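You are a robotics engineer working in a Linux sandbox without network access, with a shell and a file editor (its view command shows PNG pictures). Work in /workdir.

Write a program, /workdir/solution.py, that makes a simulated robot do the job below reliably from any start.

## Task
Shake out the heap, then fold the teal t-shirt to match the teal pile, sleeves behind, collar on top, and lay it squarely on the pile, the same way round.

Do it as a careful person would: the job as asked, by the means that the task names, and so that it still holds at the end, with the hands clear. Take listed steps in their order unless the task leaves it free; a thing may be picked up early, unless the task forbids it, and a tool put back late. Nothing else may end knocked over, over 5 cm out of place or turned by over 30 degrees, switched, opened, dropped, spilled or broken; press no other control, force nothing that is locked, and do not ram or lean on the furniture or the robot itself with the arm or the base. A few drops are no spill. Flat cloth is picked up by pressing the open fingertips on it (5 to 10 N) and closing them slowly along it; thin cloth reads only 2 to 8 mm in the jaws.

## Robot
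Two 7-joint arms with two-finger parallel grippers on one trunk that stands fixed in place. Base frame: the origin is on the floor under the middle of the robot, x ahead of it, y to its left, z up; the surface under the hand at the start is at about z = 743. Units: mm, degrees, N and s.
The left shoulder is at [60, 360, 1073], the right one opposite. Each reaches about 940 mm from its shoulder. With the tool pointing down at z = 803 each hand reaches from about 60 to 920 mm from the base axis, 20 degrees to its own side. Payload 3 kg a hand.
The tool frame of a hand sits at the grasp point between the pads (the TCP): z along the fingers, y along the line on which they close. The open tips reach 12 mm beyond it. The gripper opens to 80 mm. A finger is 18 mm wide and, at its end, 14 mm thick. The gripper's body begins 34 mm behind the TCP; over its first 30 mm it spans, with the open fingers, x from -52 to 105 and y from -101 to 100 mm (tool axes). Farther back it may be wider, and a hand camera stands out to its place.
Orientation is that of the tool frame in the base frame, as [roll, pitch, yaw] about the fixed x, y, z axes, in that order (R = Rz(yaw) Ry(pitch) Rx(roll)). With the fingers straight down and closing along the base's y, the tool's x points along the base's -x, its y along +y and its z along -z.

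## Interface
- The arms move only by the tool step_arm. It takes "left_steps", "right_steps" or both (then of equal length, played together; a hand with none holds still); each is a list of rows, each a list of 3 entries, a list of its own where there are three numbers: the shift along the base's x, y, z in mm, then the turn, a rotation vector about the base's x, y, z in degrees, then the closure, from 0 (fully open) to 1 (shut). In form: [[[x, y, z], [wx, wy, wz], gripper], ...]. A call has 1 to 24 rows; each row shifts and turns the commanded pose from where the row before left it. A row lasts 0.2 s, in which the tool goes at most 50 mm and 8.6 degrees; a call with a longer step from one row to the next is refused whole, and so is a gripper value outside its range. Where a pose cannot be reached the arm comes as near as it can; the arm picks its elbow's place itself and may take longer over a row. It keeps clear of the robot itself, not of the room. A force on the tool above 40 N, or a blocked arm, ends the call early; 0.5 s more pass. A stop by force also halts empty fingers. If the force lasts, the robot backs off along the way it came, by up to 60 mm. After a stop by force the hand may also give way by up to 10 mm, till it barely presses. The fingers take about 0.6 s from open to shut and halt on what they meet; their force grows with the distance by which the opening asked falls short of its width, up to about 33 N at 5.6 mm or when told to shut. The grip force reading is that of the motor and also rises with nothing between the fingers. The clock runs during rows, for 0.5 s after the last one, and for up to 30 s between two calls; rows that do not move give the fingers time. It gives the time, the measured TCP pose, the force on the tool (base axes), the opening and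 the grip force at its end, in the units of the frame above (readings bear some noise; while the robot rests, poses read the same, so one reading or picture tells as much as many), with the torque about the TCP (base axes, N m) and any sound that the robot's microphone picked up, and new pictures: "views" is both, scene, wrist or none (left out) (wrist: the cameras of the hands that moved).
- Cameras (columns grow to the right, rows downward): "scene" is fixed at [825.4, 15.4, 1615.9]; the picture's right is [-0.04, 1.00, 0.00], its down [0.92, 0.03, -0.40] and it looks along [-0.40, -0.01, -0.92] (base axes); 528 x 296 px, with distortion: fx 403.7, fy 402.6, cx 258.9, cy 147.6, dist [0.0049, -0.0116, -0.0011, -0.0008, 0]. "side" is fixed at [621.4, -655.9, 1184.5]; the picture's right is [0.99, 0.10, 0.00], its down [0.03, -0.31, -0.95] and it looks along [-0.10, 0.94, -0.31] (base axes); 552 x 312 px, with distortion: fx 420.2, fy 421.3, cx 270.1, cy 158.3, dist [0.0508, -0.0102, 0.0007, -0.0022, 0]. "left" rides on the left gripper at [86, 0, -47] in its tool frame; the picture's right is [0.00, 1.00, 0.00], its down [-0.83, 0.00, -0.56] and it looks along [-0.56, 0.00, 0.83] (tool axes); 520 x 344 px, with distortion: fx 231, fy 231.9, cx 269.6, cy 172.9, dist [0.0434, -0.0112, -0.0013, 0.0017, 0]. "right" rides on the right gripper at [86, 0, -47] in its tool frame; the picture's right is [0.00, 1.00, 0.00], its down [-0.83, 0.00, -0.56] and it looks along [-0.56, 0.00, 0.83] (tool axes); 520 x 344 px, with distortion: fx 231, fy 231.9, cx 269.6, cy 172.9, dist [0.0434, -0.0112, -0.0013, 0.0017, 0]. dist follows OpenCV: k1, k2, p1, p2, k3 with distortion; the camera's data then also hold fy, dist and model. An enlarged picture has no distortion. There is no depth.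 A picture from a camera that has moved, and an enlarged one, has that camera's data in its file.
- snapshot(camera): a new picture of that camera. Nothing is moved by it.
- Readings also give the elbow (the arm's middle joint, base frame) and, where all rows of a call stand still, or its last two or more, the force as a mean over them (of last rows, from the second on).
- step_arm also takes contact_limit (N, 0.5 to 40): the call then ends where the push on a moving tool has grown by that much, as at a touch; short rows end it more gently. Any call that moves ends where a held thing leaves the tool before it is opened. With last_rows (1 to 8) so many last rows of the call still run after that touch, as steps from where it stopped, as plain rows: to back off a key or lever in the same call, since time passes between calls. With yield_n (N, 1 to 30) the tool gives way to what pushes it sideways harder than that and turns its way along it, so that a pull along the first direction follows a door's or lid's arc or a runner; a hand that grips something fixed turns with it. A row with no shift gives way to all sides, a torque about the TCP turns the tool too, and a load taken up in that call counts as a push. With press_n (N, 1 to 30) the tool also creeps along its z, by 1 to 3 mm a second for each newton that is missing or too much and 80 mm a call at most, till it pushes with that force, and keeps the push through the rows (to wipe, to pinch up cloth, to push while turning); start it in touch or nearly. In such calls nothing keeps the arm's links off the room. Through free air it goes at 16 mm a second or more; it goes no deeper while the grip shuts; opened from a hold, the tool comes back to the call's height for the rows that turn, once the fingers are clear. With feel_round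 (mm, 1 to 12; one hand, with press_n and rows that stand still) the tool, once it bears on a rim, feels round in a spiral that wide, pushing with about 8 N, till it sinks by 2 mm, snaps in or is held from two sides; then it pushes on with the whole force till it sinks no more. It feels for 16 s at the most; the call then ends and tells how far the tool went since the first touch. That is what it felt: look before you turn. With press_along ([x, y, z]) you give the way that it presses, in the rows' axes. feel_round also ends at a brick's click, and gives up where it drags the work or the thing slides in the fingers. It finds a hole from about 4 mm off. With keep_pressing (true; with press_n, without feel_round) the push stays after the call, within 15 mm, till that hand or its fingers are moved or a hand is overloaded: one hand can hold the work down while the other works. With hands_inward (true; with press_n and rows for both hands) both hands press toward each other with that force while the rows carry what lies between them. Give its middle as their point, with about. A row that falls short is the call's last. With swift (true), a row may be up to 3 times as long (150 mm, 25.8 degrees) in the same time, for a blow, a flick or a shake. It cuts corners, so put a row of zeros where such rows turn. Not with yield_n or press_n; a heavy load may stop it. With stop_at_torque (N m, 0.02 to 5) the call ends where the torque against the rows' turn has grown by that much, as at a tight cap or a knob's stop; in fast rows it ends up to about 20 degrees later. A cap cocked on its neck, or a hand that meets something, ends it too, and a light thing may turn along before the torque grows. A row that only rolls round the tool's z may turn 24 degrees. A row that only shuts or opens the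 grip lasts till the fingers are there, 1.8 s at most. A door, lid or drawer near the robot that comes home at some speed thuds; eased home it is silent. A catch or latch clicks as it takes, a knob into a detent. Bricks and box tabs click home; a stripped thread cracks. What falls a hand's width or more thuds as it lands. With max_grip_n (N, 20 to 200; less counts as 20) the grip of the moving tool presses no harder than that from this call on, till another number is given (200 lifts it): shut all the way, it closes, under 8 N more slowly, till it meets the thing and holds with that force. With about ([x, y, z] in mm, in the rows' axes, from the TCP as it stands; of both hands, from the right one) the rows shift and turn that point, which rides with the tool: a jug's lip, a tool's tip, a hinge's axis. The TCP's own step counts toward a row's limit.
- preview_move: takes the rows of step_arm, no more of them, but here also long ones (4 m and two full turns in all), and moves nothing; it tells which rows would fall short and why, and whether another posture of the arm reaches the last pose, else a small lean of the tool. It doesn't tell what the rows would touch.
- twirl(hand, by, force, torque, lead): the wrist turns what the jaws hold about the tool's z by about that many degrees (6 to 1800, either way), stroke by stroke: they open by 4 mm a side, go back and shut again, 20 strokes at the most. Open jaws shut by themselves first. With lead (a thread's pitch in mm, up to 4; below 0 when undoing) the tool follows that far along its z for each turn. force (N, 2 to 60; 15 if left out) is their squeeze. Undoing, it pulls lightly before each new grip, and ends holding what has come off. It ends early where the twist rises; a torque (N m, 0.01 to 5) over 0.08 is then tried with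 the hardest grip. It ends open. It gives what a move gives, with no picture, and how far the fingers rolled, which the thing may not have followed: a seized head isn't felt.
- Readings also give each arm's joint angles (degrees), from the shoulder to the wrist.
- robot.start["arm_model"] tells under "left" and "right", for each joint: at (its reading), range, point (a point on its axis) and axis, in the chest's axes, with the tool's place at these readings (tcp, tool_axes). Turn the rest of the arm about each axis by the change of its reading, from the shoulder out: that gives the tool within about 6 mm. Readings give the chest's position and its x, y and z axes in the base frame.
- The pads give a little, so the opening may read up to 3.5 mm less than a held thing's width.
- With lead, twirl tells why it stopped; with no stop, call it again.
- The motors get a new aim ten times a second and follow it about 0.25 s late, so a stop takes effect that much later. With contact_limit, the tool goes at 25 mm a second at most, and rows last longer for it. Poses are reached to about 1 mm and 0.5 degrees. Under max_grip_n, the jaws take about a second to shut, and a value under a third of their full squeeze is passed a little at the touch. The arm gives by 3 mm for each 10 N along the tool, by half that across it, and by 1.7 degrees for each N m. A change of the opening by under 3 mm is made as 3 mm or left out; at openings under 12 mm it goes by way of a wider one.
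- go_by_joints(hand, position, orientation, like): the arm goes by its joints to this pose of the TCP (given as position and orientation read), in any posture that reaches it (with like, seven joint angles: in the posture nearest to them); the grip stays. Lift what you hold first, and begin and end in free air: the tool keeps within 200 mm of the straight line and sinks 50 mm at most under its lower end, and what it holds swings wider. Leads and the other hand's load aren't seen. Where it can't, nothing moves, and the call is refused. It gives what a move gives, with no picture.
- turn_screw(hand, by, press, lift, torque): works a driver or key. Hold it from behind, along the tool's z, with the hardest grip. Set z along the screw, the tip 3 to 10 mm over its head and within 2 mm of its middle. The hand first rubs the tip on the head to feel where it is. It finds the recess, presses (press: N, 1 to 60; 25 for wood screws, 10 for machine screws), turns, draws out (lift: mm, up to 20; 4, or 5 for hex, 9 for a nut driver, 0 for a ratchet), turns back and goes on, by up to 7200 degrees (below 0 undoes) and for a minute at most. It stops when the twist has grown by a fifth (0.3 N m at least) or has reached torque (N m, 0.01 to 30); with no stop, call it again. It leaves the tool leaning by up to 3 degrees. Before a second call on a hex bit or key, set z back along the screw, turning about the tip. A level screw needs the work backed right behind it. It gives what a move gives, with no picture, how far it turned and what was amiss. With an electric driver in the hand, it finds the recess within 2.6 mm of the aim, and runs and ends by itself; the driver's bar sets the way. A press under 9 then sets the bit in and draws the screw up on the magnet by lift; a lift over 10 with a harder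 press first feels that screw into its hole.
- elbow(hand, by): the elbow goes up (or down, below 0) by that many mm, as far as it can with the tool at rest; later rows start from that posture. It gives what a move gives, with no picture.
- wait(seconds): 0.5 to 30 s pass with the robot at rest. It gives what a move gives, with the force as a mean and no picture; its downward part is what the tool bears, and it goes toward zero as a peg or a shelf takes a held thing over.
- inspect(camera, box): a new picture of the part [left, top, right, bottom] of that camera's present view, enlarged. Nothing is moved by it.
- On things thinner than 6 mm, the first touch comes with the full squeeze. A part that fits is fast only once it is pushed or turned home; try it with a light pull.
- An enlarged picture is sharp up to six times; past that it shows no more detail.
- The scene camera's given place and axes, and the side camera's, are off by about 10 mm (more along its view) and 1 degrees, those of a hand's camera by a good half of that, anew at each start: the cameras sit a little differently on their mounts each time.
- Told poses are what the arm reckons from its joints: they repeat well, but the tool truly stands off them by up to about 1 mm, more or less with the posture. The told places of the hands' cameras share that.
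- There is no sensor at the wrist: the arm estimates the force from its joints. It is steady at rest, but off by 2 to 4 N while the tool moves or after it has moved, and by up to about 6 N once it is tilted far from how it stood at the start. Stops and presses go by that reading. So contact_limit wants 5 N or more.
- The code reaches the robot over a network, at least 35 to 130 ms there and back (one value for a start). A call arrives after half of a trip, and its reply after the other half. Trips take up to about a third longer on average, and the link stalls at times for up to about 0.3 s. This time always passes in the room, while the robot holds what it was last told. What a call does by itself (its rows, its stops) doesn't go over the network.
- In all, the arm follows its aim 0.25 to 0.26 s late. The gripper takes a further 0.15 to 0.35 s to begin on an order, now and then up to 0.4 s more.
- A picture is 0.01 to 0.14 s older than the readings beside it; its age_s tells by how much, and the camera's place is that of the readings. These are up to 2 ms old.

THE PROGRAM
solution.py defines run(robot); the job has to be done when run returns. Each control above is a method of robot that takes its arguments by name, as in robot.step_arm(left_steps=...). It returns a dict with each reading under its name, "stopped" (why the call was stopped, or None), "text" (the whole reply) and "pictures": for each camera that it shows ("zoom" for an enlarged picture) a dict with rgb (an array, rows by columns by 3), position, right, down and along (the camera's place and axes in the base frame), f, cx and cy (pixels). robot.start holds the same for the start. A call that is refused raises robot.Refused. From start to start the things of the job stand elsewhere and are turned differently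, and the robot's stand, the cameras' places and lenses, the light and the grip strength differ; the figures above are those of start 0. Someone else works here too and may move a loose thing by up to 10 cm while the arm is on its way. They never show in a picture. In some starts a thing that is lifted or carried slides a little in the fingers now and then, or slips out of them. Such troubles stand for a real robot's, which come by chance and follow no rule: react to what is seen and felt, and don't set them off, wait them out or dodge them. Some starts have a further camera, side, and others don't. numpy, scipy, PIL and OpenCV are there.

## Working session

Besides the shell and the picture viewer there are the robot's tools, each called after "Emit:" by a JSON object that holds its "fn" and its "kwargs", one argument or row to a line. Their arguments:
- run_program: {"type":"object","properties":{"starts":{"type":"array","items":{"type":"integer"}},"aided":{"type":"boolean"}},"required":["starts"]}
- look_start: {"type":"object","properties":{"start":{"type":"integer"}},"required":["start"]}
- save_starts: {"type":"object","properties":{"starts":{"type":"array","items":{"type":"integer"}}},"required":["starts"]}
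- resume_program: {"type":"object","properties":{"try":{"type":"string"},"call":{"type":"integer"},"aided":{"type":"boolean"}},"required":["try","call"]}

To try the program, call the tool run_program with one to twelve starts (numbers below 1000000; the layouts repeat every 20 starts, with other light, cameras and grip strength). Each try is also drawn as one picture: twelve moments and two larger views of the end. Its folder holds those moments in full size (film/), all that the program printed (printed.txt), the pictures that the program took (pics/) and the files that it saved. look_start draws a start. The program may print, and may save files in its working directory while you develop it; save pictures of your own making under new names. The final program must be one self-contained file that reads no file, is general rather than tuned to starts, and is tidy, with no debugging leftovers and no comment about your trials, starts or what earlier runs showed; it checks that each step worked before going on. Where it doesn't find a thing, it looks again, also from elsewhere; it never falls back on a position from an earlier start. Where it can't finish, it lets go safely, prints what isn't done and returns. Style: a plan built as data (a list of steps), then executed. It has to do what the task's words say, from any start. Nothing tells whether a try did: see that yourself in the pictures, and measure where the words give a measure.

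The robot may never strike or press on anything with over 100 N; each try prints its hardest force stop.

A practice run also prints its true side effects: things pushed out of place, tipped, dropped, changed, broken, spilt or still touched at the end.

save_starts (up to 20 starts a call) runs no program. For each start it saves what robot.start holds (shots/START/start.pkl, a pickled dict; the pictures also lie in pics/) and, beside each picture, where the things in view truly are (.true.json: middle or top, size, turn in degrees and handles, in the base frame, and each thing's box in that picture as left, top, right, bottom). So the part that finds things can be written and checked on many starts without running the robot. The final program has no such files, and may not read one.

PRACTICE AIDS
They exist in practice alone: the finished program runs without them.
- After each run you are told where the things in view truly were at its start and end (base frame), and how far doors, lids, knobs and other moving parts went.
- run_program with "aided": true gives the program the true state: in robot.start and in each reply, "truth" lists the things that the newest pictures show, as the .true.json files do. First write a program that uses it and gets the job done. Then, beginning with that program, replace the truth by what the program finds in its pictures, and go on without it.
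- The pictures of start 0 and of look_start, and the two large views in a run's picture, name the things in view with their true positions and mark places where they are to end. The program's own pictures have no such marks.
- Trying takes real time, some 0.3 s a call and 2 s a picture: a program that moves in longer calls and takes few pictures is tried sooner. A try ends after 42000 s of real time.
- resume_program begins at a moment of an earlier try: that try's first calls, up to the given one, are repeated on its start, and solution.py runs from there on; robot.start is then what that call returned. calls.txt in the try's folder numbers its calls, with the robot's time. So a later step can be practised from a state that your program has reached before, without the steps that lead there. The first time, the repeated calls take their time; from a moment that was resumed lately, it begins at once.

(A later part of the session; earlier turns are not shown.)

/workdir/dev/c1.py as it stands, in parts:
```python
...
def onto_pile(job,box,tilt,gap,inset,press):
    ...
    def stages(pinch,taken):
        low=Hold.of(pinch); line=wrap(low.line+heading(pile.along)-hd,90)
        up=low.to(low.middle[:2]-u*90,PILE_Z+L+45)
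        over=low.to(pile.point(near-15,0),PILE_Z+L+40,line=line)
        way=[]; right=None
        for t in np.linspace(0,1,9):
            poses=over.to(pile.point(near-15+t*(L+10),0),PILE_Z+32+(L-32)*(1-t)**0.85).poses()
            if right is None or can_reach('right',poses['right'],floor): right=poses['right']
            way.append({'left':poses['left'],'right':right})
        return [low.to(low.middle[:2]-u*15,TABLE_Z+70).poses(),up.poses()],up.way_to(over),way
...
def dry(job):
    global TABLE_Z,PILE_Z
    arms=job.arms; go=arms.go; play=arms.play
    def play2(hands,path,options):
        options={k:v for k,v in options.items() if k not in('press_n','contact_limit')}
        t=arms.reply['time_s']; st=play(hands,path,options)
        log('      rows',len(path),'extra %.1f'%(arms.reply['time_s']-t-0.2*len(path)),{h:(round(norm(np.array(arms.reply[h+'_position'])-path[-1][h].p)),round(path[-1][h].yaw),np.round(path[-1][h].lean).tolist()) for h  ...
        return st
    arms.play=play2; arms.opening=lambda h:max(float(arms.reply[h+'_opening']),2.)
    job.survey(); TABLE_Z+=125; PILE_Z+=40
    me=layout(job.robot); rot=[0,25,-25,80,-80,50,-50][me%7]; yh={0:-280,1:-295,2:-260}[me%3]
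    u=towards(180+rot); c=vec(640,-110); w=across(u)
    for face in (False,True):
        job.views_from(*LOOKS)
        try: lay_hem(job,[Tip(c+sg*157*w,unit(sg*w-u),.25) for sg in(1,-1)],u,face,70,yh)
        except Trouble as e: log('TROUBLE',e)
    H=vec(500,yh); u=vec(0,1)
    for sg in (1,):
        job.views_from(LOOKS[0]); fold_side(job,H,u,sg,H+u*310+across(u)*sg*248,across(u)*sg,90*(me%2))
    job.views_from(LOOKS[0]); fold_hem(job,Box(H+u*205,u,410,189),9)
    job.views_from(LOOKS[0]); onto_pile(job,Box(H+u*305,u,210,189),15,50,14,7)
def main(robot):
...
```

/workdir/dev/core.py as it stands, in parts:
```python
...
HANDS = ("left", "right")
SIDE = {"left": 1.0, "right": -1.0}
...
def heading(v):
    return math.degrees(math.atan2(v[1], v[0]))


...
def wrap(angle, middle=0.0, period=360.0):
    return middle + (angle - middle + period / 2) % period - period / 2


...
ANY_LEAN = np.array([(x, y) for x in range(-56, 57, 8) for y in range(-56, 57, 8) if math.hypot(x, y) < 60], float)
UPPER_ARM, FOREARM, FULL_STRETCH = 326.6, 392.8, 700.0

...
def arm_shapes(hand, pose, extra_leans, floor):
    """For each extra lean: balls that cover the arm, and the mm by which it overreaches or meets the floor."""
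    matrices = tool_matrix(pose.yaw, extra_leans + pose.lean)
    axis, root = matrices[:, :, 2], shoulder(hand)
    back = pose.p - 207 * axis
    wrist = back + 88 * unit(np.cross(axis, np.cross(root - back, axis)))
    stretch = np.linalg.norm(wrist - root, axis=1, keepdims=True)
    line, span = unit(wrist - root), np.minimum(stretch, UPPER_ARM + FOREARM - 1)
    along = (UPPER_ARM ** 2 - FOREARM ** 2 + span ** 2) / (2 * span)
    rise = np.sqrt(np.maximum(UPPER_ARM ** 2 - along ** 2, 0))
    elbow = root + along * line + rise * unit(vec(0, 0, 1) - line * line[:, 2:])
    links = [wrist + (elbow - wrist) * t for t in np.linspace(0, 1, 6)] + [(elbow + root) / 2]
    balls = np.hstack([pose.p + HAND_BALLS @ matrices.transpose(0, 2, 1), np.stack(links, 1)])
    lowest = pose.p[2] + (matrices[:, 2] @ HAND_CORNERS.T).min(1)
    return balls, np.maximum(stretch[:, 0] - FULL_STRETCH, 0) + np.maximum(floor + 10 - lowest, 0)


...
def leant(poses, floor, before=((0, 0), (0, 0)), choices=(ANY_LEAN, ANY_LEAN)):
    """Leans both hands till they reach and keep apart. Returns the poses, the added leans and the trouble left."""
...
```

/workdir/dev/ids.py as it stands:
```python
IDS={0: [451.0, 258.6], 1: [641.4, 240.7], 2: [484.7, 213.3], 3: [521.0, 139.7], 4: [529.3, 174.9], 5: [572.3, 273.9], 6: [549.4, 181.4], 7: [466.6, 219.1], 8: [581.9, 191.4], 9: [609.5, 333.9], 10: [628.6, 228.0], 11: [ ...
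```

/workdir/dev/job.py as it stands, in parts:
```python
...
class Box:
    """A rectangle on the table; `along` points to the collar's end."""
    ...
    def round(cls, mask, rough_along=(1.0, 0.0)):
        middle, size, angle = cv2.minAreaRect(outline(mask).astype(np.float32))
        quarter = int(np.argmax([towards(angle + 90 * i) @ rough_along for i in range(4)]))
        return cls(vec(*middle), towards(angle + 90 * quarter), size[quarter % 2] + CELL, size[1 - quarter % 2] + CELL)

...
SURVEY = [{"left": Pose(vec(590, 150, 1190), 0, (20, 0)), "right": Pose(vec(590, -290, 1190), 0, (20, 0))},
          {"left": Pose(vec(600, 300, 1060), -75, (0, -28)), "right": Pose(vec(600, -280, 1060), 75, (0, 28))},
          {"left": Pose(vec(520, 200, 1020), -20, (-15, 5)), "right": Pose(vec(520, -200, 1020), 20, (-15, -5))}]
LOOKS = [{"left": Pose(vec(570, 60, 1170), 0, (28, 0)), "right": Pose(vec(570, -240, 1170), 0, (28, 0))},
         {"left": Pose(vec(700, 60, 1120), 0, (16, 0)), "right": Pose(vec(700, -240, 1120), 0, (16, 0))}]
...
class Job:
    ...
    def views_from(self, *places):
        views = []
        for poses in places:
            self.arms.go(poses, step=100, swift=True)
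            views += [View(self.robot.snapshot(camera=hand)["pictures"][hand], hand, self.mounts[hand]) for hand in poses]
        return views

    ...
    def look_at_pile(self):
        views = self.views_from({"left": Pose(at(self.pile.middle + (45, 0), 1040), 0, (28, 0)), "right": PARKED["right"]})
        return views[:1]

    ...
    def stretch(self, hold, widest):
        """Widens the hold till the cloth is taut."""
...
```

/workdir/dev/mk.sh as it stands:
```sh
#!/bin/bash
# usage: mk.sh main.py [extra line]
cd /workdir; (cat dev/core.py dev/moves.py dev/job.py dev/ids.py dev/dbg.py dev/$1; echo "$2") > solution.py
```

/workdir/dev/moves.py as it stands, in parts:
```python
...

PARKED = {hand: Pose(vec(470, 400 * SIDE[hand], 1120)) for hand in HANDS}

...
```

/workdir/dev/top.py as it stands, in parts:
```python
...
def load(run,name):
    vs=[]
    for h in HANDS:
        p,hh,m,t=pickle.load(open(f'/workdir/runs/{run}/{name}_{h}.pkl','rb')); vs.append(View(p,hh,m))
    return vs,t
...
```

```bash
cd /workdir; cat tmp/d.py; grep -h "blocked" runs/01[01]_start*/log.txt | cut -c1-330; for s in 3 6 12 18; do echo; grep -B3 -A2 blocked runs/011_start$s/log.txt | cut -c1-260; done; ls runs/011_start3 runs/011_start3/film; cat runs/011_start3/printed.txt | head
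```

```text
import sys,re,glob,collections,numpy as np
ext=collections.defaultdict(list); ey=collections.defaultdict(list)
for r in sorted(glob.glob('/workdir/runs/%s_*'%sys.argv[1])):
    L=[l for l in open(f'{r}/log.txt').read().split('\n') if not l.startswith('      T')]
    for i,l in enumerate(L):
        m=re.match(r'\s+rows (\d+) extra ([\d.]+) (.*)',l)
        if m:
            d=eval(m[3]); c=L[i-2]; tag=re.search(r'\] (\S+) n\d+ c([\d.]+) (.*?)\|',c)
            E=[eval(e) for e in re.findall(r'E(\[.*?\])',c)]
            k=tag[1]+' '+tag[3]; ext[k].append((float(m[2]),float(tag[2]))); ey[k].append(E[0][1])
            if max(v[0] for v in d.values())>7 or 'stopped' in c or E[0][1]>500: print(r[-7:],re.sub(r'F\[.*?\] o\S+|\[\d+ +\d+s','',c)[:170],[v for v in d.values()],L[i-1].strip()[:40])
for k in ext: a=np.array(ext[k]); print('%-34s extra med %.1f max %.1f cpu med %.1f max %.1f elbow y max %d'%(k,np.median(a[:,0]),a[:,0].max(),np.median(a[:,1]),a[:,1].max(),max(ey[k])))
[36   199s   55.8] lay_hem/spread n11 swift | l [344, 154, 1187.3] F[0.6, -0.7, -1.3] o0.0 | r [657, 160, 1188.0] F[0.6, -0.5, -1.3] o0.0 stopped in row 11 (left hand): the arm was blocked (forearm on something outside); the commanded pose is now the measured one
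TROUBLE the cloth is not held: stopped in row 11 (left hand): the arm was blocked (forearm on something outside); the commanded pose is now the measured one
[68   403s  114.9] dry/onto_pile n8 swift | l [432, 186, 1058.2] F[0.7, -0.4, 1.0] o0.0 | r [542, 90, 1060.9] F[1.1, 1.5, -0.6] o0.8 stopped in row 6 (left hand): the arm was blocked (forearm on something outside); the commanded pose is now the measured one
<run_path>.Trouble: the cloth is not held: stopped in row 6 (left hand): the arm was blocked (forearm on something outside); the commanded pose is now the measured one
[62   236s  104.0] dry/onto_pile n9 c0.1 swift | l [471, 301, 1059.0] F[0.7, 0.4, 1.1] o0.0 E[25, 404, 1395] | r [510, 160, 1059.6] F[-0.2, -0.6, 0.4] o0.0 E[291, -267, 1285] stopped in row 9 (left hand): the arm was blocked (forearm on something outside); the commanded pose is now the measured one
<run_path>.Trouble: the cloth is not held: stopped in row 9 (left hand): the arm was blocked (forearm on something outside); the commanded pose is now the measured one
[62   273s  113.0] dry/onto_pile n10 c0.1 swift | l [424, 190, 1059.4] F[-0.5, -1.0, 0.4] o0.0 E[29, 427, 1391] | r [546, 112, 1061.2] F[-2.1, 3.0, -0.8] o0.0 E[295, -302, 1293] stopped in row 6 (left hand): the arm was blocked (forearm on something outside); the commanded pose is now the measured one
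<run_path>.Trouble: the cloth is not held: stopped in row 6 (left hand): the arm was blocked (forearm on something outside); the commanded pose is now the measured one
[36   149s   53.3] lay_hem/spread n11 c0.2 swift | l [344, 154, 1187.7] F[2.6, 0.1, -1.0] o0.0 E[-49, 430, 1373] | r [658, 158, 1187.9] F[1.0, -1.1, 0.4] o0.0 E[287, -236, 1273] stopped in row 11 (left hand): the arm was blocked (forearm on something outside); the commanded pose is now the measured one
TROUBLE the cloth is not held: stopped in row 11 (left hand): the arm was blocked (forearm on something outside); the commanded pose is now the measured one
[60   242s   98.6] dry/onto_pile n8 c0.1 swift | l [430, 185, 1057.9] F[-0.6, 1.3, -0.3] o0.6 E[37, 418, 1394] | r [542, 89, 1061.2] F[0.9, -1.5, 1.6] o0.0 E[311, -331, 1280] stopped in row 6 (left hand): the arm was blocked (forearm on something outside); the commanded pose is now the measured one
<run_path>.Trouble: the cloth is not held: stopped in row 6 (left hand): the arm was blocked (forearm on something outside); the commanded pose is now the measured one
[62   252s  109.9] dry/onto_pile n8 c0.1 swift | l [463, 258, 1058.5] F[-0.2, -2.7, -1.1] o0.0 E[34, 421, 1393] | r [531, 135, 1061.9] F[-0.9, -0.2, -0.6] o0.0 E[298, -285, 1284] stopped in row 7 (left hand): the arm was blocked (forearm on something outside); the commanded pose is now the measured one
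<run_path>.Trouble: the cloth is not held: stopped in row 7 (left hand): the arm was blocked (forearm on something outside); the commanded pose is now the measured one

[35   140s   50.1] spread/stretch n4 c0.0  | l [395, -60, 1200.0] F[1.0, 1.3, 0.2] o0.0 E[75, 323, 1397] | r [725, -59, 1200.2] F[-0.8, -0.9, 0.4] o0.0 E[318, -290, 1261] 
      J [[40, -8, 13, 110, -5, 73, 54], [4, 43, 41, 44, -20, 96, 32]]
      rows 4 extra 0.6 {'left': (0, 0, [-8.0, 0.0]), 'right': (1, 0, [-0.0, -8.0])}
[36   149s   53.3] lay_hem/spread n11 c0.2 swift | l [344, 154, 1187.7] F[2.6, 0.1, -1.0] o0.0 E[-49, 430, 1373] | r [658, 158, 1187.9] F[1.0, -1.1, 0.4] o0.0 E[287, -236, 1273] stopped in row 11 (left hand): the arm was blocked (forearm on something outside);
      J [[34, -38, 1, 137, 1, 81, 35], [16, 41, 43, 57, -28, 69, 51]]
      rows 11 extra 1.0 {'left': (12, 0, [0.0, 0.0]), 'right': (8, 0, [-16.0, -16.0])}
TROUBLE the cloth is not held: stopped in row 11 (left hand): the arm was blocked (forearm on something outside); the commanded pose is now the measured one
[37   152s   55.1] dry/views_from n5 c0.0 swift | l [571, 59, 1169.6] F[2.4, 1.6, -0.7] o79.5 E[249, 263, 1322] | r [572, -240, 1170.1] F[1.0, -0.9, -0.7] o80.0 E[218, -376, 1358] 
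      J [[29, 26, -4, 66, 14, 113, 27], [-27, 17, 45, 85, -3, 109, 19]]
--
[59   237s   96.1] dry/onto_pile n4 c0.1 swift | l [425, 18, 1063.3] F[0.8, -0.2, -1.0] o0.6 E[86, 352, 1398] | r [575, 19, 1063.2] F[0.1, 0.0, 0.3] o0.0 E[333, -406, 1246] 
      J [[53, -10, -11, 133, 5, 52, 39], [-27, 56, 87, 93, -45, 82, -117]]
      rows 4 extra 1.1 {'left': (1, 0, [0.0, 8.0]), 'right': (0, 180, [8.0, -8.0])}
[60   242s   98.6] dry/onto_pile n8 c0.1 swift | l [430, 185, 1057.9] F[-0.6, 1.3, -0.3] o0.6 E[37, 418, 1394] | r [542, 89, 1061.2] F[0.9, -1.5, 1.6] o0.0 E[311, -331, 1280] stopped in row 6 (left hand): the arm was blocked (forearm on something outside); the
      J [[44, -24, -18, 144, -8, 60, -9], [-12, 46, 75, 90, -44, 80, -71]]
      rows 8 extra 0.9 {'left': (202, -99, [0.0, 0.0]), 'right': (169, 81, [0.0, 0.0])}
--
                             ~~~~~~~~~^^^^^^^^^^^^^^^^
  File "solution.py", line 588, in carry
    raise Trouble("the cloth is not held: %s" % stopped)
<run_path>.Trouble: the cloth is not held: stopped in row 6 (left hand): the arm was blocked (forearm on something outside); the commanded pose is now the measured one


[61   245s  107.3] dry/onto_pile n4 c0.1 swift | l [426, 104, 930.2] F[1.0, -1.0, 0.5] o0.0 E[95, 331, 1396] | r [576, 92, 937.4] F[-0.6, -1.1, -0.6] o0.0 E[354, -311, 1208] 
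      J [[30, -7, 6, 154, 22, 22, 16], [-5, 59, 67, 84, -48, 77, -115]]
      rows 4 extra 0.3 {'left': (158, 0, [0.0, 8.0]), 'right': (145, 180, [8.0, -8.0])}
[62   252s  109.9] dry/onto_pile n8 c0.1 swift | l [463, 258, 1058.5] F[-0.2, -2.7, -1.1] o0.0 E[34, 421, 1393] | r [531, 135, 1061.9] F[-0.9, -0.2, -0.6] o0.0 E[298, -285, 1284] stopped in row 7 (left hand): the arm was blocked (forearm on something outside);
      J [[38, -24, -23, 143, -10, 59, -39], [0, 42, 65, 84, -38, 78, -51]]
      rows 8 extra 1.0 {'left': (141, -103, [0.0, 0.0]), 'right': (118, 77, [0.0, 0.0])}
--
                             ~~~~~~~~~^^^^^^^^^^^^^^^^
  File "solution.py", line 588, in carry
    raise Trouble("the cloth is not held: %s" % stopped)
<run_path>.Trouble: the cloth is not held: stopped in row 7 (left hand): the arm was blocked (forearm on something outside); the commanded pose is now the measured one


[61   231s  100.9] dry/onto_pile n4 c0.1 swift | l [426, 19, 1062.8] F[1.9, 0.5, -0.6] o0.0 E[68, 330, 1398] | r [575, 19, 1062.8] F[0.4, -1.1, 0.0] o0.0 E[322, -400, 1263] 
      J [[24, -10, 17, 133, 12, 53, 34], [-26, 51, 83, 94, -41, 79, -120]]
      rows 4 extra 0.8 {'left': (1, 0, [0.0, 8.0]), 'right': (0, 180, [8.0, -8.0])}
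[62   236s  104.0] dry/onto_pile n9 c0.1 swift | l [471, 301, 1059.0] F[0.7, 0.4, 1.1] o0.0 E[25, 404, 1395] | r [510, 160, 1059.6] F[-0.2, -0.6, 0.4] o0.0 E[291, -267, 1285] stopped in row 9 (left hand): the arm was blocked (forearm on something outside); the
      J [[26, -23, -17, 144, -7, 59, -61], [5, 41, 62, 83, -36, 77, -36]]
      rows 9 extra 1.3 {'left': (122, -117, [0.0, 0.0]), 'right': (131, 63, [0.0, -8.0])}
--
                             ~~~~~~~~~^^^^^^^^^^^^^^^^
  File "solution.py", line 588, in carry
    raise Trouble("the cloth is not held: %s" % stopped)
<run_path>.Trouble: the cloth is not held: stopped in row 9 (left hand): the arm was blocked (forearm on something outside); the commanded pose is now the measured one


[61   268s  111.3] dry/onto_pile n4 c0.1 swift | l [427, 19, 1063.7] F[0.3, 1.3, -0.3] o0.0 E[86, 350, 1398] | r [575, 19, 1062.1] F[-0.4, 0.1, -1.0] o0.0 E[311, -392, 1279] 
      J [[52, -10, -10, 133, 5, 52, 39], [-26, 47, 79, 95, -35, 76, -122]]
      rows 4 extra 0.9 {'left': (1, 0, [0.0, 8.0]), 'right': (1, 180, [8.0, -8.0])}
[62   273s  113.0] dry/onto_pile n10 c0.1 swift | l [424, 190, 1059.4] F[-0.5, -1.0, 0.4] o0.0 E[29, 427, 1391] | r [546, 112, 1061.2] F[-2.1, 3.0, -0.8] o0.0 E[295, -302, 1293] stopped in row 6 (left hand): the arm was blocked (forearm on something outside); 
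      J [[45, -26, -18, 146, -9, 60, 0], [-4, 40, 65, 87, -36, 75, -82]]
      rows 10 extra -0.3 {'left': (243, -85, [0.0, 0.0]), 'right': (185, 95, [0.0, -8.0])}
--
                             ~~~~~~~~~^^^^^^^^^^^^^^^^
  File "solution.py", line 588, in carry
    raise Trouble("the cloth is not held: %s" % stopped)
<run_path>.Trouble: the cloth is not held: stopped in row 6 (left hand): the arm was blocked (forearm on something outside); the commanded pose is now the measured one

runs/011_start3:
calls.txt
film
film.png
log.txt
pics
printed.txt
solution.py

runs/011_start3/film:
00_0s.png
01_11s.png
02_16s.png
03_27s.png
04_38s.png
05_44s.png
06_55s.png
07_61s.png
08_72s.png
09_85s.png
10_91s.png
11_99s.png
error
```

```bash
cd /workdir; python3 - <<'E'
import pickle
s=pickle.load(open('shots/0/start.pkl','rb'))
import pprint
pprint.pprint(s['arm_model'],width=200)
E
python3 -c "
import json
for s in (3,6,12,18,0):
    d=json.load(open('/workdir/shots/%d/pics/000_scene.true.json'%s))
    print(s,[(t['name'],t.get('middle') or t.get('top'),t.get('size')) for t in (d if isinstance(d,list) else d.get('things',d))])
" 2>&1 | cut -c1-900
```

```text
{'left': {'at': [7.55, -20.42, 7.0, 150.04, 3.19, 50.26, 12.08],
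          'axis': [[0.0, 0.0, -1.0], [0.1314, 0.9913, 0.0], [0.3459, -0.0459, -0.9371], [0.2437, 0.9689, 0.0426], [-0.7522, 0.1612, 0.6389], [0.2093, 0.9779, -0.0003], [-0.0004, 0.0004, 1.0]],
          'point': [[60.0, 360.0, 0.0], [60.0, 360.0, 0.0], [-49.3, 374.5, 296.1], [25.4, 354.4, 324.7], [364.8, 277.1, 142.7], [364.8, 277.1, 142.7], [450.9, 258.6, 35.8]],
          'range': [[-164.0, 164.0], [-99.0, 99.0], [-164.0, 164.0], [6.0, 174.0], [-164.0, 164.0], [-33.0, 179.0], [-209.0, 119.0]],
          'slides': [False, False, False, False, False, False, False],
          'tcp': [450.9, 258.6, -64.2],
          'tool_axes': [[-1.0, 0.0001, -0.0004], [0.0001, 1.0, -0.0004], [0.0004, -0.0004, -1.0]]},
 'right': {'at': [9.72, -17.2, 8.21, 132.45, 2.68, 64.58, 16.4],
           'axis': [[0.0, 0.0, 1.0], [-0.1688, 0.9856, 0.0], [-0.2914, -0.0499, 0.9553], [-0.3015, 0.9525, -0.0422], [0.8666, 0.2553, -0.4288], [-0.2826, 0.9592, 0.0001], [0.0005, 0.0002, -1.0]],
           'point': [[60.0, -360.0, 0.0], [60.0, -360.0, 0.0], [-32.1, -375.8, 301.9], [42.8, -351.0, 326.0], [408.4, -239.3, 235.8], [408.4, -239.3, 235.8], [492.8, -214.4, 128.8]],
           'range': [[-164.0, 164.0], [-99.0, 99.0], [-164.0, 164.0], [6.0, 174.0], [-164.0, 164.0], [-33.0, 179.0], [-209.0, 119.0]],
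           'slides': [False, False, False, False, False, False, False],
           'tcp': [492.9, -214.4, 28.8],
           'tool_axes': [[-1.0, -0.0002, -0.0005], [-0.0002, 1.0, 0.0002], [0.0005, 0.0002, -1.0]]}}
3 [('teal t-shirt', None, None), ('folded teal t-shirt', None, [189.0, 229.0, 21.0]), ('folded teal t-shirt', None, [189.0, 229.0, 21.0])]
6 [('teal t-shirt', None, None), ('folded teal t-shirt', None, [189.0, 229.0, 21.0]), ('folded teal t-shirt', None, [189.0, 229.0, 21.0])]
12 [('teal t-shirt', None, None), ('folded teal t-shirt', None, [189.0, 229.0, 21.0]), ('folded teal t-shirt', None, [189.0, 229.0, 21.0])]
18 [('teal t-shirt', None, None), ('folded teal t-shirt', None, [189.0, 229.0, 21.0]), ('folded teal t-shirt', None, [189.0, 229.0, 21.0])]
0 [('teal t-shirt', None, None), ('folded teal t-shirt', None, [189.0, 229.0, 21.0]), ('folded teal t-shirt', None, [189.0, 229.0, 21.0])]
```

View /workdir/runs/011_start3/film.png

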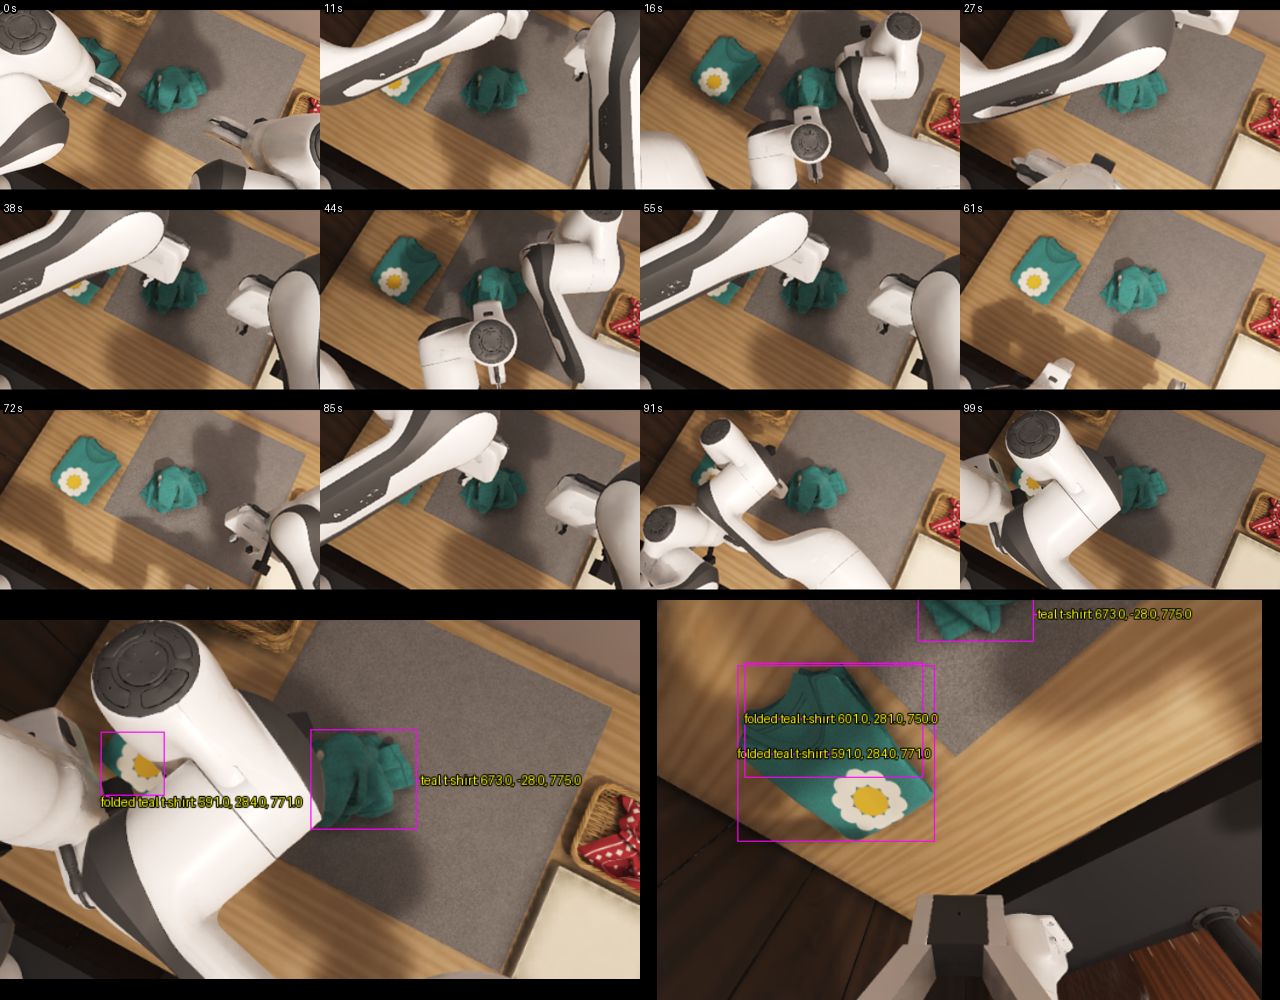

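```bash
cd /workdir; cat tmp/f.py | cut -c1-240; cat dev/mock.py; cat tmp/m.py; cat dev/top.py
```

```text
import sys,time; sys.path.insert(0,'/workdir/dev')
exec(open('/workdir/dev/core.py').read()+open('/workdir/dev/moves.py').read())
def show(r): return '%3.0f'%r[0] if r[1] else 'inf'
def det(r): return {h:(p.p.round().tolist(),round(p.yaw),np.round(p.lean).tolist()) for h,p in r[1].items()}
def test(cx,yh,hd,verbose=False):
    u=towards(hd); w=across(u); H=vec(cx,yh+205)-205*u
    P=lambda s,a:H+u*s+w*a
    out=[]
    for line in (hd-90,hd+90):
        tips=[Grip(vec(615,20),45,135),Grip(vec(615,-270),-45,45)]
        def route(pinch,taken):
            h0=Hold.of(pinch); 
            if h0.line<0 or h0.line>180: return [{'left':Pose(vec(0,0,0),999)}]
            h=hanging(pinch,taken,P(410,0),1185,line)
            return h0.to(h0.middle,900).way_to(h)+laying(h,P(440,0),P(15,0))
        r=choose_pinch(tips,route); out.append(r)
    for sg in (1,-1):
      for cl in (0,90):
        g=[Grip(P(20,sg*138),0,hd+cl),Grip(P(305,sg*228),0,hd+cl)]
        def route(pinch,taken):
            return folding(pinch,{h:t.xy-2*w*((t.xy-H)@w-sg*97) for h,t in taken.items()},770,lean=0)
        out.append(choose_pinch(g,route))
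    for tilt in (0,9):
        g=[Grip(P(10,sg*76),hd+180,hd+180,44,tilt) for sg in (1,-1)]
        out.append(choose_pinch(g,lambda pinch,taken:folding(pinch,{h:t.xy+u*365 for h,t in taken.items()},780)))
    g=[Grip(P(385,sg*76),hd,hd,50,15) for sg in (1,-1)]
    def route(pinch,taken):
        h0=Hold.of(pinch)
        if abs(wrap(h0.line-hd-90))>90: return [{'left':Pose(vec(0,0,0),999)}]
        up=h0.to(P(300,0),1030)
        return [up.poses()]+up.way_to(h0.to(vec(510,290),1030,line=100))+[h0.to(vec(660,320),850,line=100).poses()]
    out.append(choose_pinch(g,route))
    print(cx,yh,hd,' '.join(show(r) for r in out))
    if verbose:
        for r in out: print('   ',det(r) if r[1] else None)
t=time.time()
test(500,-280,90,True); print(time.time()-t)
for hd in (80,90,100):
  for cx in (480,520):
    for yh in (-330,-290,-250): test(cx,yh,hd)
"""Kinematic stand-in without cloth: checks rows, reach and clearances."""
import pickle,numpy as np,sys,runpy
from scipy.spatial.transform import Rotation as Rot
class Refused(Exception): pass
class Mock:
    Refused=Refused
    def __init__(s,start,G,pics):
        s.start=pickle.load(open(f'/workdir/shots/{start}/start.pkl','rb')); s.G=G; s.pics=pics; s.n=0
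        s.r={k:v for k,v in s.start.items() if k!='pictures'}
        s.start['truth']=pics(0,'left')[1]
    def step_arm(s,**kw):
        G=s.G; r=s.r=dict(s.r); n=len(kw.get('left_steps') or kw.get('right_steps')); assert 1<=n<=24
        k=3 if kw.get('swift') else 1; worst=[1e9,0,1e9]
        for i in range(n):
            for h in ('left','right'):
                if h+'_steps' not in kw: continue
                d,w,g=kw[h+'_steps'][i]; assert np.linalg.norm(d)<=50*k and np.linalg.norm(w)<=8.6*k and 0<=g<=1
                r[h+'_position']=(np.array(r[h+'_position'])+d).round(2).tolist()
                r[h+'_orientation']=(Rot.from_rotvec(w,degrees=True)*Rot.from_euler('xyz',r[h+'_orientation'],degrees=True)).as_euler('xyz',degrees=True).tolist()
                r[h+'_opening']=max(80*(1-g),3)
        r['time_s']+=0.2*n+0.65; r['stopped']=None
        return r
    def snapshot(s,camera):
        p,t=s.pics(s.n//2,camera); s.n+=1
        return dict(s.r,pictures={camera:p},truth=t)
    def inspect(s,**kw): return s.r
    def wait(s,seconds): s.r=dict(s.r,time_s=s.r['time_s']+seconds); return s.r
import sys,os,time; sys.path.insert(0,'/workdir/dev'); os.chdir('/workdir/tmp')
from mock import *
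import importlib.util
for s in map(int,sys.argv[1:]):
    sp=importlib.util.spec_from_file_location('sol','/workdir/solution.py'); m=importlib.util.module_from_spec(sp); sys.modules['sol']=m; sp.loader.exec_module(m); G=vars(m)
    def pics(i,h):
        p,hh,mm,t=pickle.load(open(f'/workdir/runs/004_start{s}/s{min(i,2)}_{h}.pkl','rb')) if i<4 or not os.path.exists(f'/workdir/runs/004_start{s}/a_{h}.pkl') else pickle.load(open(f'/workdir/runs/004_start{s}/a_{h}.pkl','rb'))
        return p,t
    t=time.time(); r=Mock(s,G,pics); G['run'](r); print(s,r.r['time_s'],time.time()-t)
    L=open('log.txt').read()
    if 'Traceback' in L: print(L[-900:])
    print([l for l in L.split('\n') if 'TROUBLE' in l])
import sys,pickle; sys.path.insert(0,'/workdir/dev')
from core import *
def load(run,name):
    vs=[]
    for h in HANDS:
        p,hh,m,t=pickle.load(open(f'/workdir/runs/{run}/{name}_{h}.pkl','rb')); vs.append(View(p,hh,m))
    return vs,t
def topview(vs,t,z=746,k=1.5):
    im=np.zeros(GRID.shape[:2]+(3,),np.uint8)
    for v in vs[::-1]:
        f=v.from_above(v.unhidden().astype(np.float32),z)>0.99
        im[f]=v.from_above(v.rgb,z)[f]
    im=cv2.resize(im[:,:,::-1],None,fx=k,fy=k)
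    px=lambda xy:tuple(int(round(v*k+(k-1)/2)) for v in cell_of(xy)[::-1])
    for q in t or []:
        if q['name']=='teal t-shirt':
            for n,p in zip(['H1','H2','S1','S2','N'],q['own_corners']+[q['neck']]):
                cv2.circle(im,px(p[:2]),2,(0,0,255),-1); cv2.putText(im,n,px(p[:2]),0,0.4,(255,255,255),1)
    return im,px
if __name__=='__main__':
    ims=[]
    for a in sys.argv[1:]:
        r,n=a.split(':'); im,_=topview(*load(r,n)); im=im[:520,60:640].copy(); cv2.putText(im,a,(5,510),0,0.5,(0,0,255),1); ims.append(im)
    while len(ims)%2: ims.append(ims[0]*0)
    cv2.imwrite('/workdir/v/t.png',np.vstack([np.hstack(ims[i:i+2]) for i in range(0,len(ims),2)]))
```

```bash
cd /workdir; python3 - <<'E'
import re
p='dev/core.py'; s=open(p).read()
s=s.replace('''    return balls, np.maximum(stretch[:, 0] - FULL_STRETCH, 0) + np.maximum(floor + 10 - lowest, 0)
''','''    outward = SIDE[hand] * elbow[:, 1] + 0.6 * np.maximum(75 - elbow[:, 0], 0)
    trouble = np.maximum(stretch[:, 0] - FULL_STRETCH, 0) + np.maximum(floor + 10 - lowest, 0)
    return balls, trouble + (0.4 * np.maximum(outward - ELBOW_ROOM, 0) if hand == "left" else 0)
''')
s=s.replace("UPPER_ARM, FOREARM, FULL_STRETCH = 326.6, 392.8, 700.0","UPPER_ARM, FOREARM, FULL_STRETCH, ELBOW_ROOM = 326.6, 392.8, 700.0, 378.0")
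open(p,'w').write(s)
p='dev/c1.py'; s=open(p).read()
s=s.replace("line=wrap(low.line+heading(pile.along)-hd,90)","line=wrap(low.line+heading(pile.along)-hd+180,90)")
s=s.replace("    job.views_from(LOOKS[0]); onto_pile(job,Box(H+u*305,u,210,189),15,50,14,7)","    job.views_from(LOOKS[0]); onto_pile(job,Box(H+u*305,u,210,189),15,50,14,7); job.look_at_pile()")
open(p,'w').write(s)
E
python3 - <<'E'
exec(open('/workdir/dev/core.py').read()+open('/workdir/dev/moves.py').read()+open('/workdir/dev/job.py').read())
for P in [PARKED]+SURVEY+LOOKS:
    r=leant(P,743); print({h:np.round(r[0][h].lean).tolist() for h in HANDS},r[1],r[2])
E
dev/mk.sh c1.py "DRY=True; VIEWS=None"; python3 tmp/m.py 4 2; grep -A1 onto_pile tmp/log.txt | cut -c1-200 | tail -20
```

```text
{'left': [16.0, 0.0], 'right': [0.0, 0.0]} (array([16.,  0.]), array([0., 0.])) 0.0
{'left': [20.0, 0.0], 'right': [20.0, 0.0]} (array([0., 0.]), array([0., 0.])) 0.0
{'left': [0.0, -28.0], 'right': [0.0, 28.0]} (array([0., 0.]), array([0., 0.])) 0.0
{'left': [-15.0, 5.0], 'right': [-15.0, -5.0]} (array([0., 0.]), array([0., 0.])) 0.0
{'left': [28.0, 0.0], 'right': [28.0, 0.0]} (array([0., 0.]), array([0., 0.])) 0.0
{'left': [8.0, 0.0], 'right': [16.0, 0.0]} (array([-8.,  0.]), array([0., 0.])) 0.0
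4 77.05000000000001 5.709320545196533
[]
2 75.2 5.20865535736084
[]
[57     5s   63.0] onto_pile/pinch n10 c0.3 swift | l [574, 129, 960.0] F[0.0, 0.0, 0.0] o50.0 E[42, 351, 1399] | r [426, 129, 959.99] F[0.0, 0.0, 0.0] o50.0 E[70, -348, 1399] 
      J [[10, -17, 8, 136, 3, 61, 17], [11, -12, 7, 131, 2, 61, 17]]
--
[58     5s   64.3] onto_pile/pinch n3 c0.0  | l [574, 129, 896.68] F[0.0, 0.0, 0.0] o50.0 E[42, 351, 1399] | r [426, 129, 893.68] F[0.0, 0.0, 0.0] o50.0 E[70, -348, 1399] 
      J [[10, -17, 8, 136, 3, 61, 17], [11, -12, 7, 131, 2, 61, 17]]
--
[59     5s   65.5] onto_pile/pinch n3 c0.0 max_grip_n | l [574, 129, 896.68] F[0.0, 0.0, 0.0] o3.0 E[42, 351, 1399] | r [426, 129, 893.68] F[0.0, 0.0, 0.0] o3.0 E[70, -348, 1399] 
      J [[10, -17, 8, 136, 3, 61, 17], [11, -12, 7, 131, 2, 61, 17]]
--
[60     5s   67.2] dry/onto_pile n5 c0.1 swift | l [574, 39, 1063.01] F[0.0, 0.0, 0.0] o3.0 E[42, 351, 1399] | r [426, 39, 1063.01] F[0.0, 0.0, 0.0] o3.0 E[70, -348, 1399] 
      J [[10, -17, 8, 136, 3, 61, 17], [11, -12, 7, 131, 2, 61, 17]]
--
[61     5s   69.2] dry/onto_pile n7 c0.1 swift | l [503, 310, 1058.02] F[0.0, 0.0, 0.0] o3.0 E[42, 351, 1399] | r [565, 175, 1058.02] F[0.0, 0.0, 0.0] o3.0 E[70, -348, 1399] 
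      J [[10, -17, 8, 136, 3, 61, 17], [11, -12, 7, 131, 2, 61, 17]]
--
[62     5s   71.7] dry/onto_pile n9 c0.0 swift | l [691, 396, 854.01] F[0.0, 0.0, 0.0] o3.0 E[42, 351, 1399] | r [706, 239, 904.48] F[0.0, 0.0, 0.0] o3.0 E[70, -348, 1399] 
      J [[10, -17, 8, 136, 3, 61, 17], [11, -12, 7, 131, 2, 61, 17]]
--
[63     5s   73.2] onto_pile/let_go n4 c0.0  | l [691, 396, 979.01] F[0.0, 0.0, 0.0] o34.0 E[42, 351, 1399] | r [706, 239, 1029.48] F[0.0, 0.0, 0.0] o34.0 E[70, -348, 1399] 
      J [[10, -17, 8, 136, 3, 61, 17], [11, -12, 7, 131, 2, 61, 17]]
```

```bash
cd /workdir; sed -i 's/Pose(vec(470, 400 \* SIDE\[hand\], 1120))/Pose(vec(510, 350 * SIDE[hand], 1120))/' dev/moves.py; dev/mk.sh c1.py "DRY=True; VIEWS=None"
```

```text
(no output)
```

Emit:
{"fn": "run_program", "kwargs": {
  "starts": [0,1,2,3,4,5,6,8,9,12,13,18],
  "aided": true
}}

```text
start 0: the program ran to its end; ended at 103 s after 61 calls; force stops 0; side effects: none; picture: runs/012_start0/film.png
truly, at the start (base frame, mm): teal t-shirt middle [673.0, 22.0, 775.0], its own corners (two of the hem, then the upper outer ends) [[594.0, 17.0, 744.0], [666.0, 27.0, 744.0], [722.0, -76.0, 744.0], [618.0, 99.0, 744.0]], the middle of its top edge [757.0, 1.0, 748.0], 20% lying open; folded teal t-shirt middle [617.0, 334.0, 771.0], turned -65.0 degrees; folded teal t-shirt middle [624.0, 340.0, 750.0], turned -68.0 degrees
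truly, at the end (base frame, mm): teal t-shirt middle [673.0, 22.0, 775.0], its own corners (two of the hem, then the upper outer ends) [[594.0, 17.0, 744.0], [666.0, 27.0, 744.0], [722.0, -76.0, 744.0], [618.0, 99.0, 744.0]], the middle of its top edge [757.0, 1.0, 748.0], 20% lying open; folded teal t-shirt middle [617.0, 334.0, 771.0], turned -65.0 degrees; folded teal t-shirt middle [624.0, 340.0, 750.0], turned -68.0 degrees
error

start 1: the program ran to its end; ended at 101 s after 60 calls; force stops 0; side effects: none; picture: runs/012_start1/film.png
truly, at the start (base frame, mm): teal t-shirt middle [673.0, -27.0, 775.0], its own corners (two of the hem, then the upper outer ends) [[594.0, -32.0, 744.0], [666.0, -23.0, 744.0], [722.0, -126.0, 744.0], [618.0, 49.0, 744.0]], the middle of its top edge [757.0, -49.0, 748.0], 20% lying open; folded teal t-shirt middle [609.0, 280.0, 771.0], turned -95.0 degrees; folded teal t-shirt middle [619.0, 278.0, 750.0], turned -98.0 degrees; wicker basket middle [945.0, 343.0, 785.0], turned -90.0 degrees; gift tray middle [592.0, -577.0, 755.0], turned -90.0 degrees
truly, at the end (base frame, mm): teal t-shirt middle [673.0, -27.0, 775.0], its own corners (two of the hem, then the upper outer ends) [[594.0, -32.0, 744.0], [666.0, -23.0, 744.0], [722.0, -126.0, 744.0], [618.0, 49.0, 744.0]], the middle of its top edge [757.0, -49.0, 748.0], 20% lying open; folded teal t-shirt middle [609.0, 280.0, 771.0], turned -95.0 degrees; folded teal t-shirt middle [619.0, 278.0, 750.0], turned -98.0 degrees
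error

start 2: the program ran to its end; ended at 101 s after 60 calls; force stops 0; side effects: none; picture: runs/012_start2/film.png
truly, at the start (base frame, mm): teal t-shirt middle [671.0, -50.0, 778.0], its own corners (two of the hem, then the upper outer ends) [[663.0, -93.0, 744.0], [643.0, -43.0, 745.0], [660.0, 66.0, 744.0], [728.0, -89.0, 744.0]], the middle of its top edge [671.0, -20.0, 800.0], 18% lying open; folded teal t-shirt middle [647.0, 292.0, 771.0], turned -66.0 degrees; folded teal t-shirt middle [654.0, 298.0, 750.0], turned -68.0 degrees
truly, at the end (base frame, mm): teal t-shirt middle [671.0, -50.0, 778.0], its own corners (two of the hem, then the upper outer ends) [[663.0, -93.0, 744.0], [643.0, -43.0, 745.0], [660.0, 66.0, 744.0], [728.0, -89.0, 744.0]], the middle of its top edge [671.0, -20.0, 800.0], 18% lying open; folded teal t-shirt middle [647.0, 292.0, 771.0], turned -66.0 degrees; folded teal t-shirt middle [654.0, 298.0, 750.0], turned -68.0 degrees; wicker basket middle [947.0, 336.0, 785.0], turned -88.0 degrees
error

start 3: the program ran to its end; ended at 109 s after 61 calls; force stops 0; side effects: none; picture: runs/012_start3/film.png
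truly, at the start (base frame, mm): teal t-shirt middle [673.0, -28.0, 775.0], its own corners (two of the hem, then the upper outer ends) [[594.0, -33.0, 744.0], [666.0, -23.0, 744.0], [722.0, -126.0, 744.0], [618.0, 49.0, 744.0]], the middle of its top edge [757.0, -49.0, 748.0], 20% lying open; folded teal t-shirt middle [591.0, 284.0, 771.0], turned -99.0 degrees; folded teal t-shirt middle [601.0, 281.0, 750.0], turned -101.0 degrees
truly, at the end (base frame, mm): teal t-shirt middle [673.0, -28.0, 775.0], its own corners (two of the hem, then the upper outer ends) [[594.0, -33.0, 744.0], [666.0, -23.0, 744.0], [722.0, -126.0, 744.0], [618.0, 49.0, 744.0]], the middle of its top edge [757.0, -49.0, 748.0], 20% lying open; folded teal t-shirt middle [591.0, 284.0, 771.0], turned -99.0 degrees; folded teal t-shirt middle [601.0, 281.0, 750.0], turned -101.0 degrees; wicker basket middle [935.0, 336.0, 785.0], turned -87.0 degrees
error

start 4: the program ran to its end; ended at 106 s after 61 calls; force stops 0; side effects: none; picture: runs/012_start4/film.png
truly, at the start (base frame, mm): teal t-shirt middle [667.0, -46.0, 775.0], its own corners (two of the hem, then the upper outer ends) [[746.0, -41.0, 744.0], [674.0, -51.0, 744.0], [618.0, 52.0, 744.0], [722.0, -123.0, 744.0]], the middle of its top edge [583.0, -24.0, 748.0], 20% lying open; folded teal t-shirt middle [643.0, 288.0, 771.0], turned -90.0 degrees; folded teal t-shirt middle [653.0, 291.0, 750.0], turned -93.0 degrees; gift tray middle [592.0, -577.0, 755.0], turned -90.0 degrees
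truly, at the end (base frame, mm): teal t-shirt middle [667.0, -46.0, 775.0], its own corners (two of the hem, then the upper outer ends) [[746.0, -41.0, 744.0], [674.0, -51.0, 744.0], [618.0, 52.0, 744.0], [722.0, -123.0, 744.0]], the middle of its top edge [583.0, -24.0, 748.0], 20% lying open; folded teal t-shirt middle [643.0, 288.0, 771.0], turned -90.0 degrees; folded teal t-shirt middle [653.0, 291.0, 750.0], turned -93.0 degrees
error

start 5: the program ran to its end; ended at 95 s after 60 calls; force stops 0; side effects: none; picture: runs/012_start5/film.png
truly, at the start (base frame, mm): teal t-shirt middle [669.0, -23.0, 778.0], its own corners (two of the hem, then the upper outer ends) [[677.0, 20.0, 744.0], [697.0, -30.0, 745.0], [680.0, -139.0, 744.0], [612.0, 16.0, 744.0]], the middle of its top edge [669.0, -53.0, 800.0], 18% lying open; folded teal t-shirt middle [659.0, 283.0, 771.0], turned -93.0 degrees; folded teal t-shirt middle [669.0, 283.0, 750.0], turned -96.0 degrees
truly, at the end (base frame, mm): teal t-shirt middle [669.0, -23.0, 778.0], its own corners (two of the hem, then the upper outer ends) [[677.0, 20.0, 744.0], [697.0, -30.0, 745.0], [680.0, -139.0, 744.0], [612.0, 16.0, 744.0]], the middle of its top edge [669.0, -53.0, 800.0], 18% lying open; folded teal t-shirt middle [659.0, 283.0, 771.0], turned -93.0 degrees; folded teal t-shirt middle [669.0, 283.0, 750.0], turned -96.0 degrees; wicker basket middle [945.0, 343.0, 785.0], turned -90.0 degrees
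error

start 6: the program ran to its end; ended at 117 s after 61 calls; force stops 0; side effects: none; picture: runs/012_start6/film.png
truly, at the start (base frame, mm): teal t-shirt middle [673.0, -28.0, 775.0], its own corners (two of the hem, then the upper outer ends) [[594.0, -33.0, 744.0], [666.0, -23.0, 744.0], [722.0, -126.0, 744.0], [618.0, 49.0, 744.0]], the middle of its top edge [757.0, -49.0, 748.0], 20% lying open; folded teal t-shirt middle [620.0, 288.0, 771.0], turned -103.0 degrees; folded teal t-shirt middle [629.0, 286.0, 750.0], turned -105.0 degrees
truly, at the end (base frame, mm): teal t-shirt middle [673.0, -28.0, 775.0], its own corners (two of the hem, then the upper outer ends) [[594.0, -33.0, 744.0], [666.0, -23.0, 744.0], [722.0, -126.0, 744.0], [618.0, 49.0, 744.0]], the middle of its top edge [757.0, -49.0, 748.0], 20% lying open; folded teal t-shirt middle [620.0, 288.0, 771.0], turned -103.0 degrees; folded teal t-shirt middle [629.0, 286.0, 750.0], turned -105.0 degrees
error

start 8: the program ran to its end; ended at 99 s after 60 calls; force stops 0; side effects: none; picture: runs/012_start8/film.png
truly, at the start (base frame, mm): teal t-shirt middle [667.0, -46.0, 775.0], its own corners (two of the hem, then the upper outer ends) [[746.0, -41.0, 744.0], [674.0, -51.0, 744.0], [618.0, 52.0, 744.0], [722.0, -123.0, 744.0]], the middle of its top edge [583.0, -24.0, 748.0], 20% lying open; folded teal t-shirt middle [618.0, 276.0, 771.0], turned -69.0 degrees; folded teal t-shirt middle [626.0, 285.0, 750.0], turned -71.0 degrees
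truly, at the end (base frame, mm): teal t-shirt middle [667.0, -46.0, 775.0], its own corners (two of the hem, then the upper outer ends) [[746.0, -41.0, 744.0], [674.0, -51.0, 744.0], [618.0, 52.0, 744.0], [722.0, -123.0, 744.0]], the middle of its top edge [583.0, -24.0, 748.0], 20% lying open; folded teal t-shirt middle [618.0, 276.0, 771.0], turned -69.0 degrees; folded teal t-shirt middle [626.0, 285.0, 750.0], turned -71.0 degrees; wicker basket middle [931.0, 341.0, 785.0], turned -89.0 degrees
error

start 9: the program ran to its end; ended at 103 s after 61 calls; force stops 0; side effects: none; picture: runs/012_start9/film.png
truly, at the start (base frame, mm): teal t-shirt middle [667.0, 4.0, 775.0], its own corners (two of the hem, then the upper outer ends) [[746.0, 9.0, 744.0], [674.0, -1.0, 744.0], [618.0, 102.0, 744.0], [722.0, -73.0, 744.0]], the middle of its top edge [583.0, 26.0, 748.0], 20% lying open; folded teal t-shirt middle [655.0, 375.0, 771.0], turned -96.0 degrees; folded teal t-shirt middle [665.0, 372.0, 750.0], turned -99.0 degrees; gift tray middle [592.0, -527.0, 755.0], turned -90.0 degrees
truly, at the end (base frame, mm): teal t-shirt middle [667.0, 4.0, 775.0], its own corners (two of the hem, then the upper outer ends) [[746.0, 9.0, 744.0], [674.0, -1.0, 744.0], [618.0, 102.0, 744.0], [722.0, -73.0, 744.0]], the middle of its top edge [583.0, 26.0, 748.0], 20% lying open; folded teal t-shirt middle [655.0, 375.0, 771.0], turned -96.0 degrees; folded teal t-shirt middle [665.0, 372.0, 750.0], turned -99.0 degrees
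error

start 12: the program ran to its end; ended at 101 s after 61 calls; force stops 0; side effects: none; picture: runs/012_start12/film.png
truly, at the start (base frame, mm): teal t-shirt middle [669.0, -24.0, 778.0], its own corners (two of the hem, then the upper outer ends) [[677.0, 20.0, 744.0], [697.0, -30.0, 745.0], [680.0, -139.0, 744.0], [612.0, 15.0, 744.0]], the middle of its top edge [669.0, -53.0, 800.0], 18% lying open; folded teal t-shirt middle [597.0, 290.0, 771.0], turned -116.0 degrees; folded teal t-shirt middle [606.0, 294.0, 750.0], turned -119.0 degrees
truly, at the end (base frame, mm): teal t-shirt middle [669.0, -24.0, 778.0], its own corners (two of the hem, then the upper outer ends) [[677.0, 20.0, 744.0], [697.0, -30.0, 745.0], [680.0, -139.0, 744.0], [612.0, 15.0, 744.0]], the middle of its top edge [669.0, -53.0, 800.0], 18% lying open; folded teal t-shirt middle [597.0, 290.0, 771.0], turned -116.0 degrees; folded teal t-shirt middle [606.0, 294.0, 750.0], turned -119.0 degrees
error

start 13: the program ran to its end; ended at 108 s after 63 calls; force stops 0; side effects: pressed on side panelling with the arm or base; picture: runs/012_start13/film.png
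truly, at the start (base frame, mm): teal t-shirt middle [671.0, 0.0, 778.0], its own corners (two of the hem, then the upper outer ends) [[663.0, -43.0, 744.0], [643.0, 7.0, 745.0], [660.0, 116.0, 744.0], [728.0, -39.0, 744.0]], the middle of its top edge [671.0, 30.0, 800.0], 18% lying open; folded teal t-shirt middle [613.0, 334.0, 771.0], turned -110.0 degrees; folded teal t-shirt middle [622.0, 337.0, 750.0], turned -113.0 degrees; gift tray middle [592.0, -527.0, 755.0], turned -90.0 degrees
truly, at the end (base frame, mm): teal t-shirt middle [671.0, 0.0, 778.0], its own corners (two of the hem, then the upper outer ends) [[663.0, -43.0, 744.0], [643.0, 7.0, 745.0], [660.0, 116.0, 744.0], [728.0, -39.0, 744.0]], the middle of its top edge [671.0, 30.0, 800.0], 18% lying open; folded teal t-shirt middle [613.0, 334.0, 771.0], turned -110.0 degrees; folded teal t-shirt middle [622.0, 337.0, 750.0], turned -113.0 degrees
error

start 18: the program ran to its end; ended at 105 s after 61 calls; force stops 0; side effects: none; picture: runs/012_start18/film.png
truly, at the start (base frame, mm): teal t-shirt middle [671.0, -50.0, 778.0], its own corners (two of the hem, then the upper outer ends) [[663.0, -93.0, 744.0], [643.0, -43.0, 745.0], [660.0, 66.0, 744.0], [728.0, -89.0, 744.0]], the middle of its top edge [671.0, -20.0, 800.0], 18% lying open; folded teal t-shirt middle [590.0, 361.0, 771.0], turned -86.0 degrees; folded teal t-shirt middle [602.0, 368.0, 750.0], turned -88.0 degrees
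truly, at the end (base frame, mm): teal t-shirt middle [671.0, -50.0, 778.0], its own corners (two of the hem, then the upper outer ends) [[663.0, -93.0, 744.0], [643.0, -43.0, 745.0], [660.0, 66.0, 744.0], [728.0, -89.0, 744.0]], the middle of its top edge [671.0, -20.0, 800.0], 18% lying open; folded teal t-shirt middle [590.0, 361.0, 771.0], turned -86.0 degrees; folded teal t-shirt middle [602.0, 368.0, 750.0], turned -88.0 degrees
error
```

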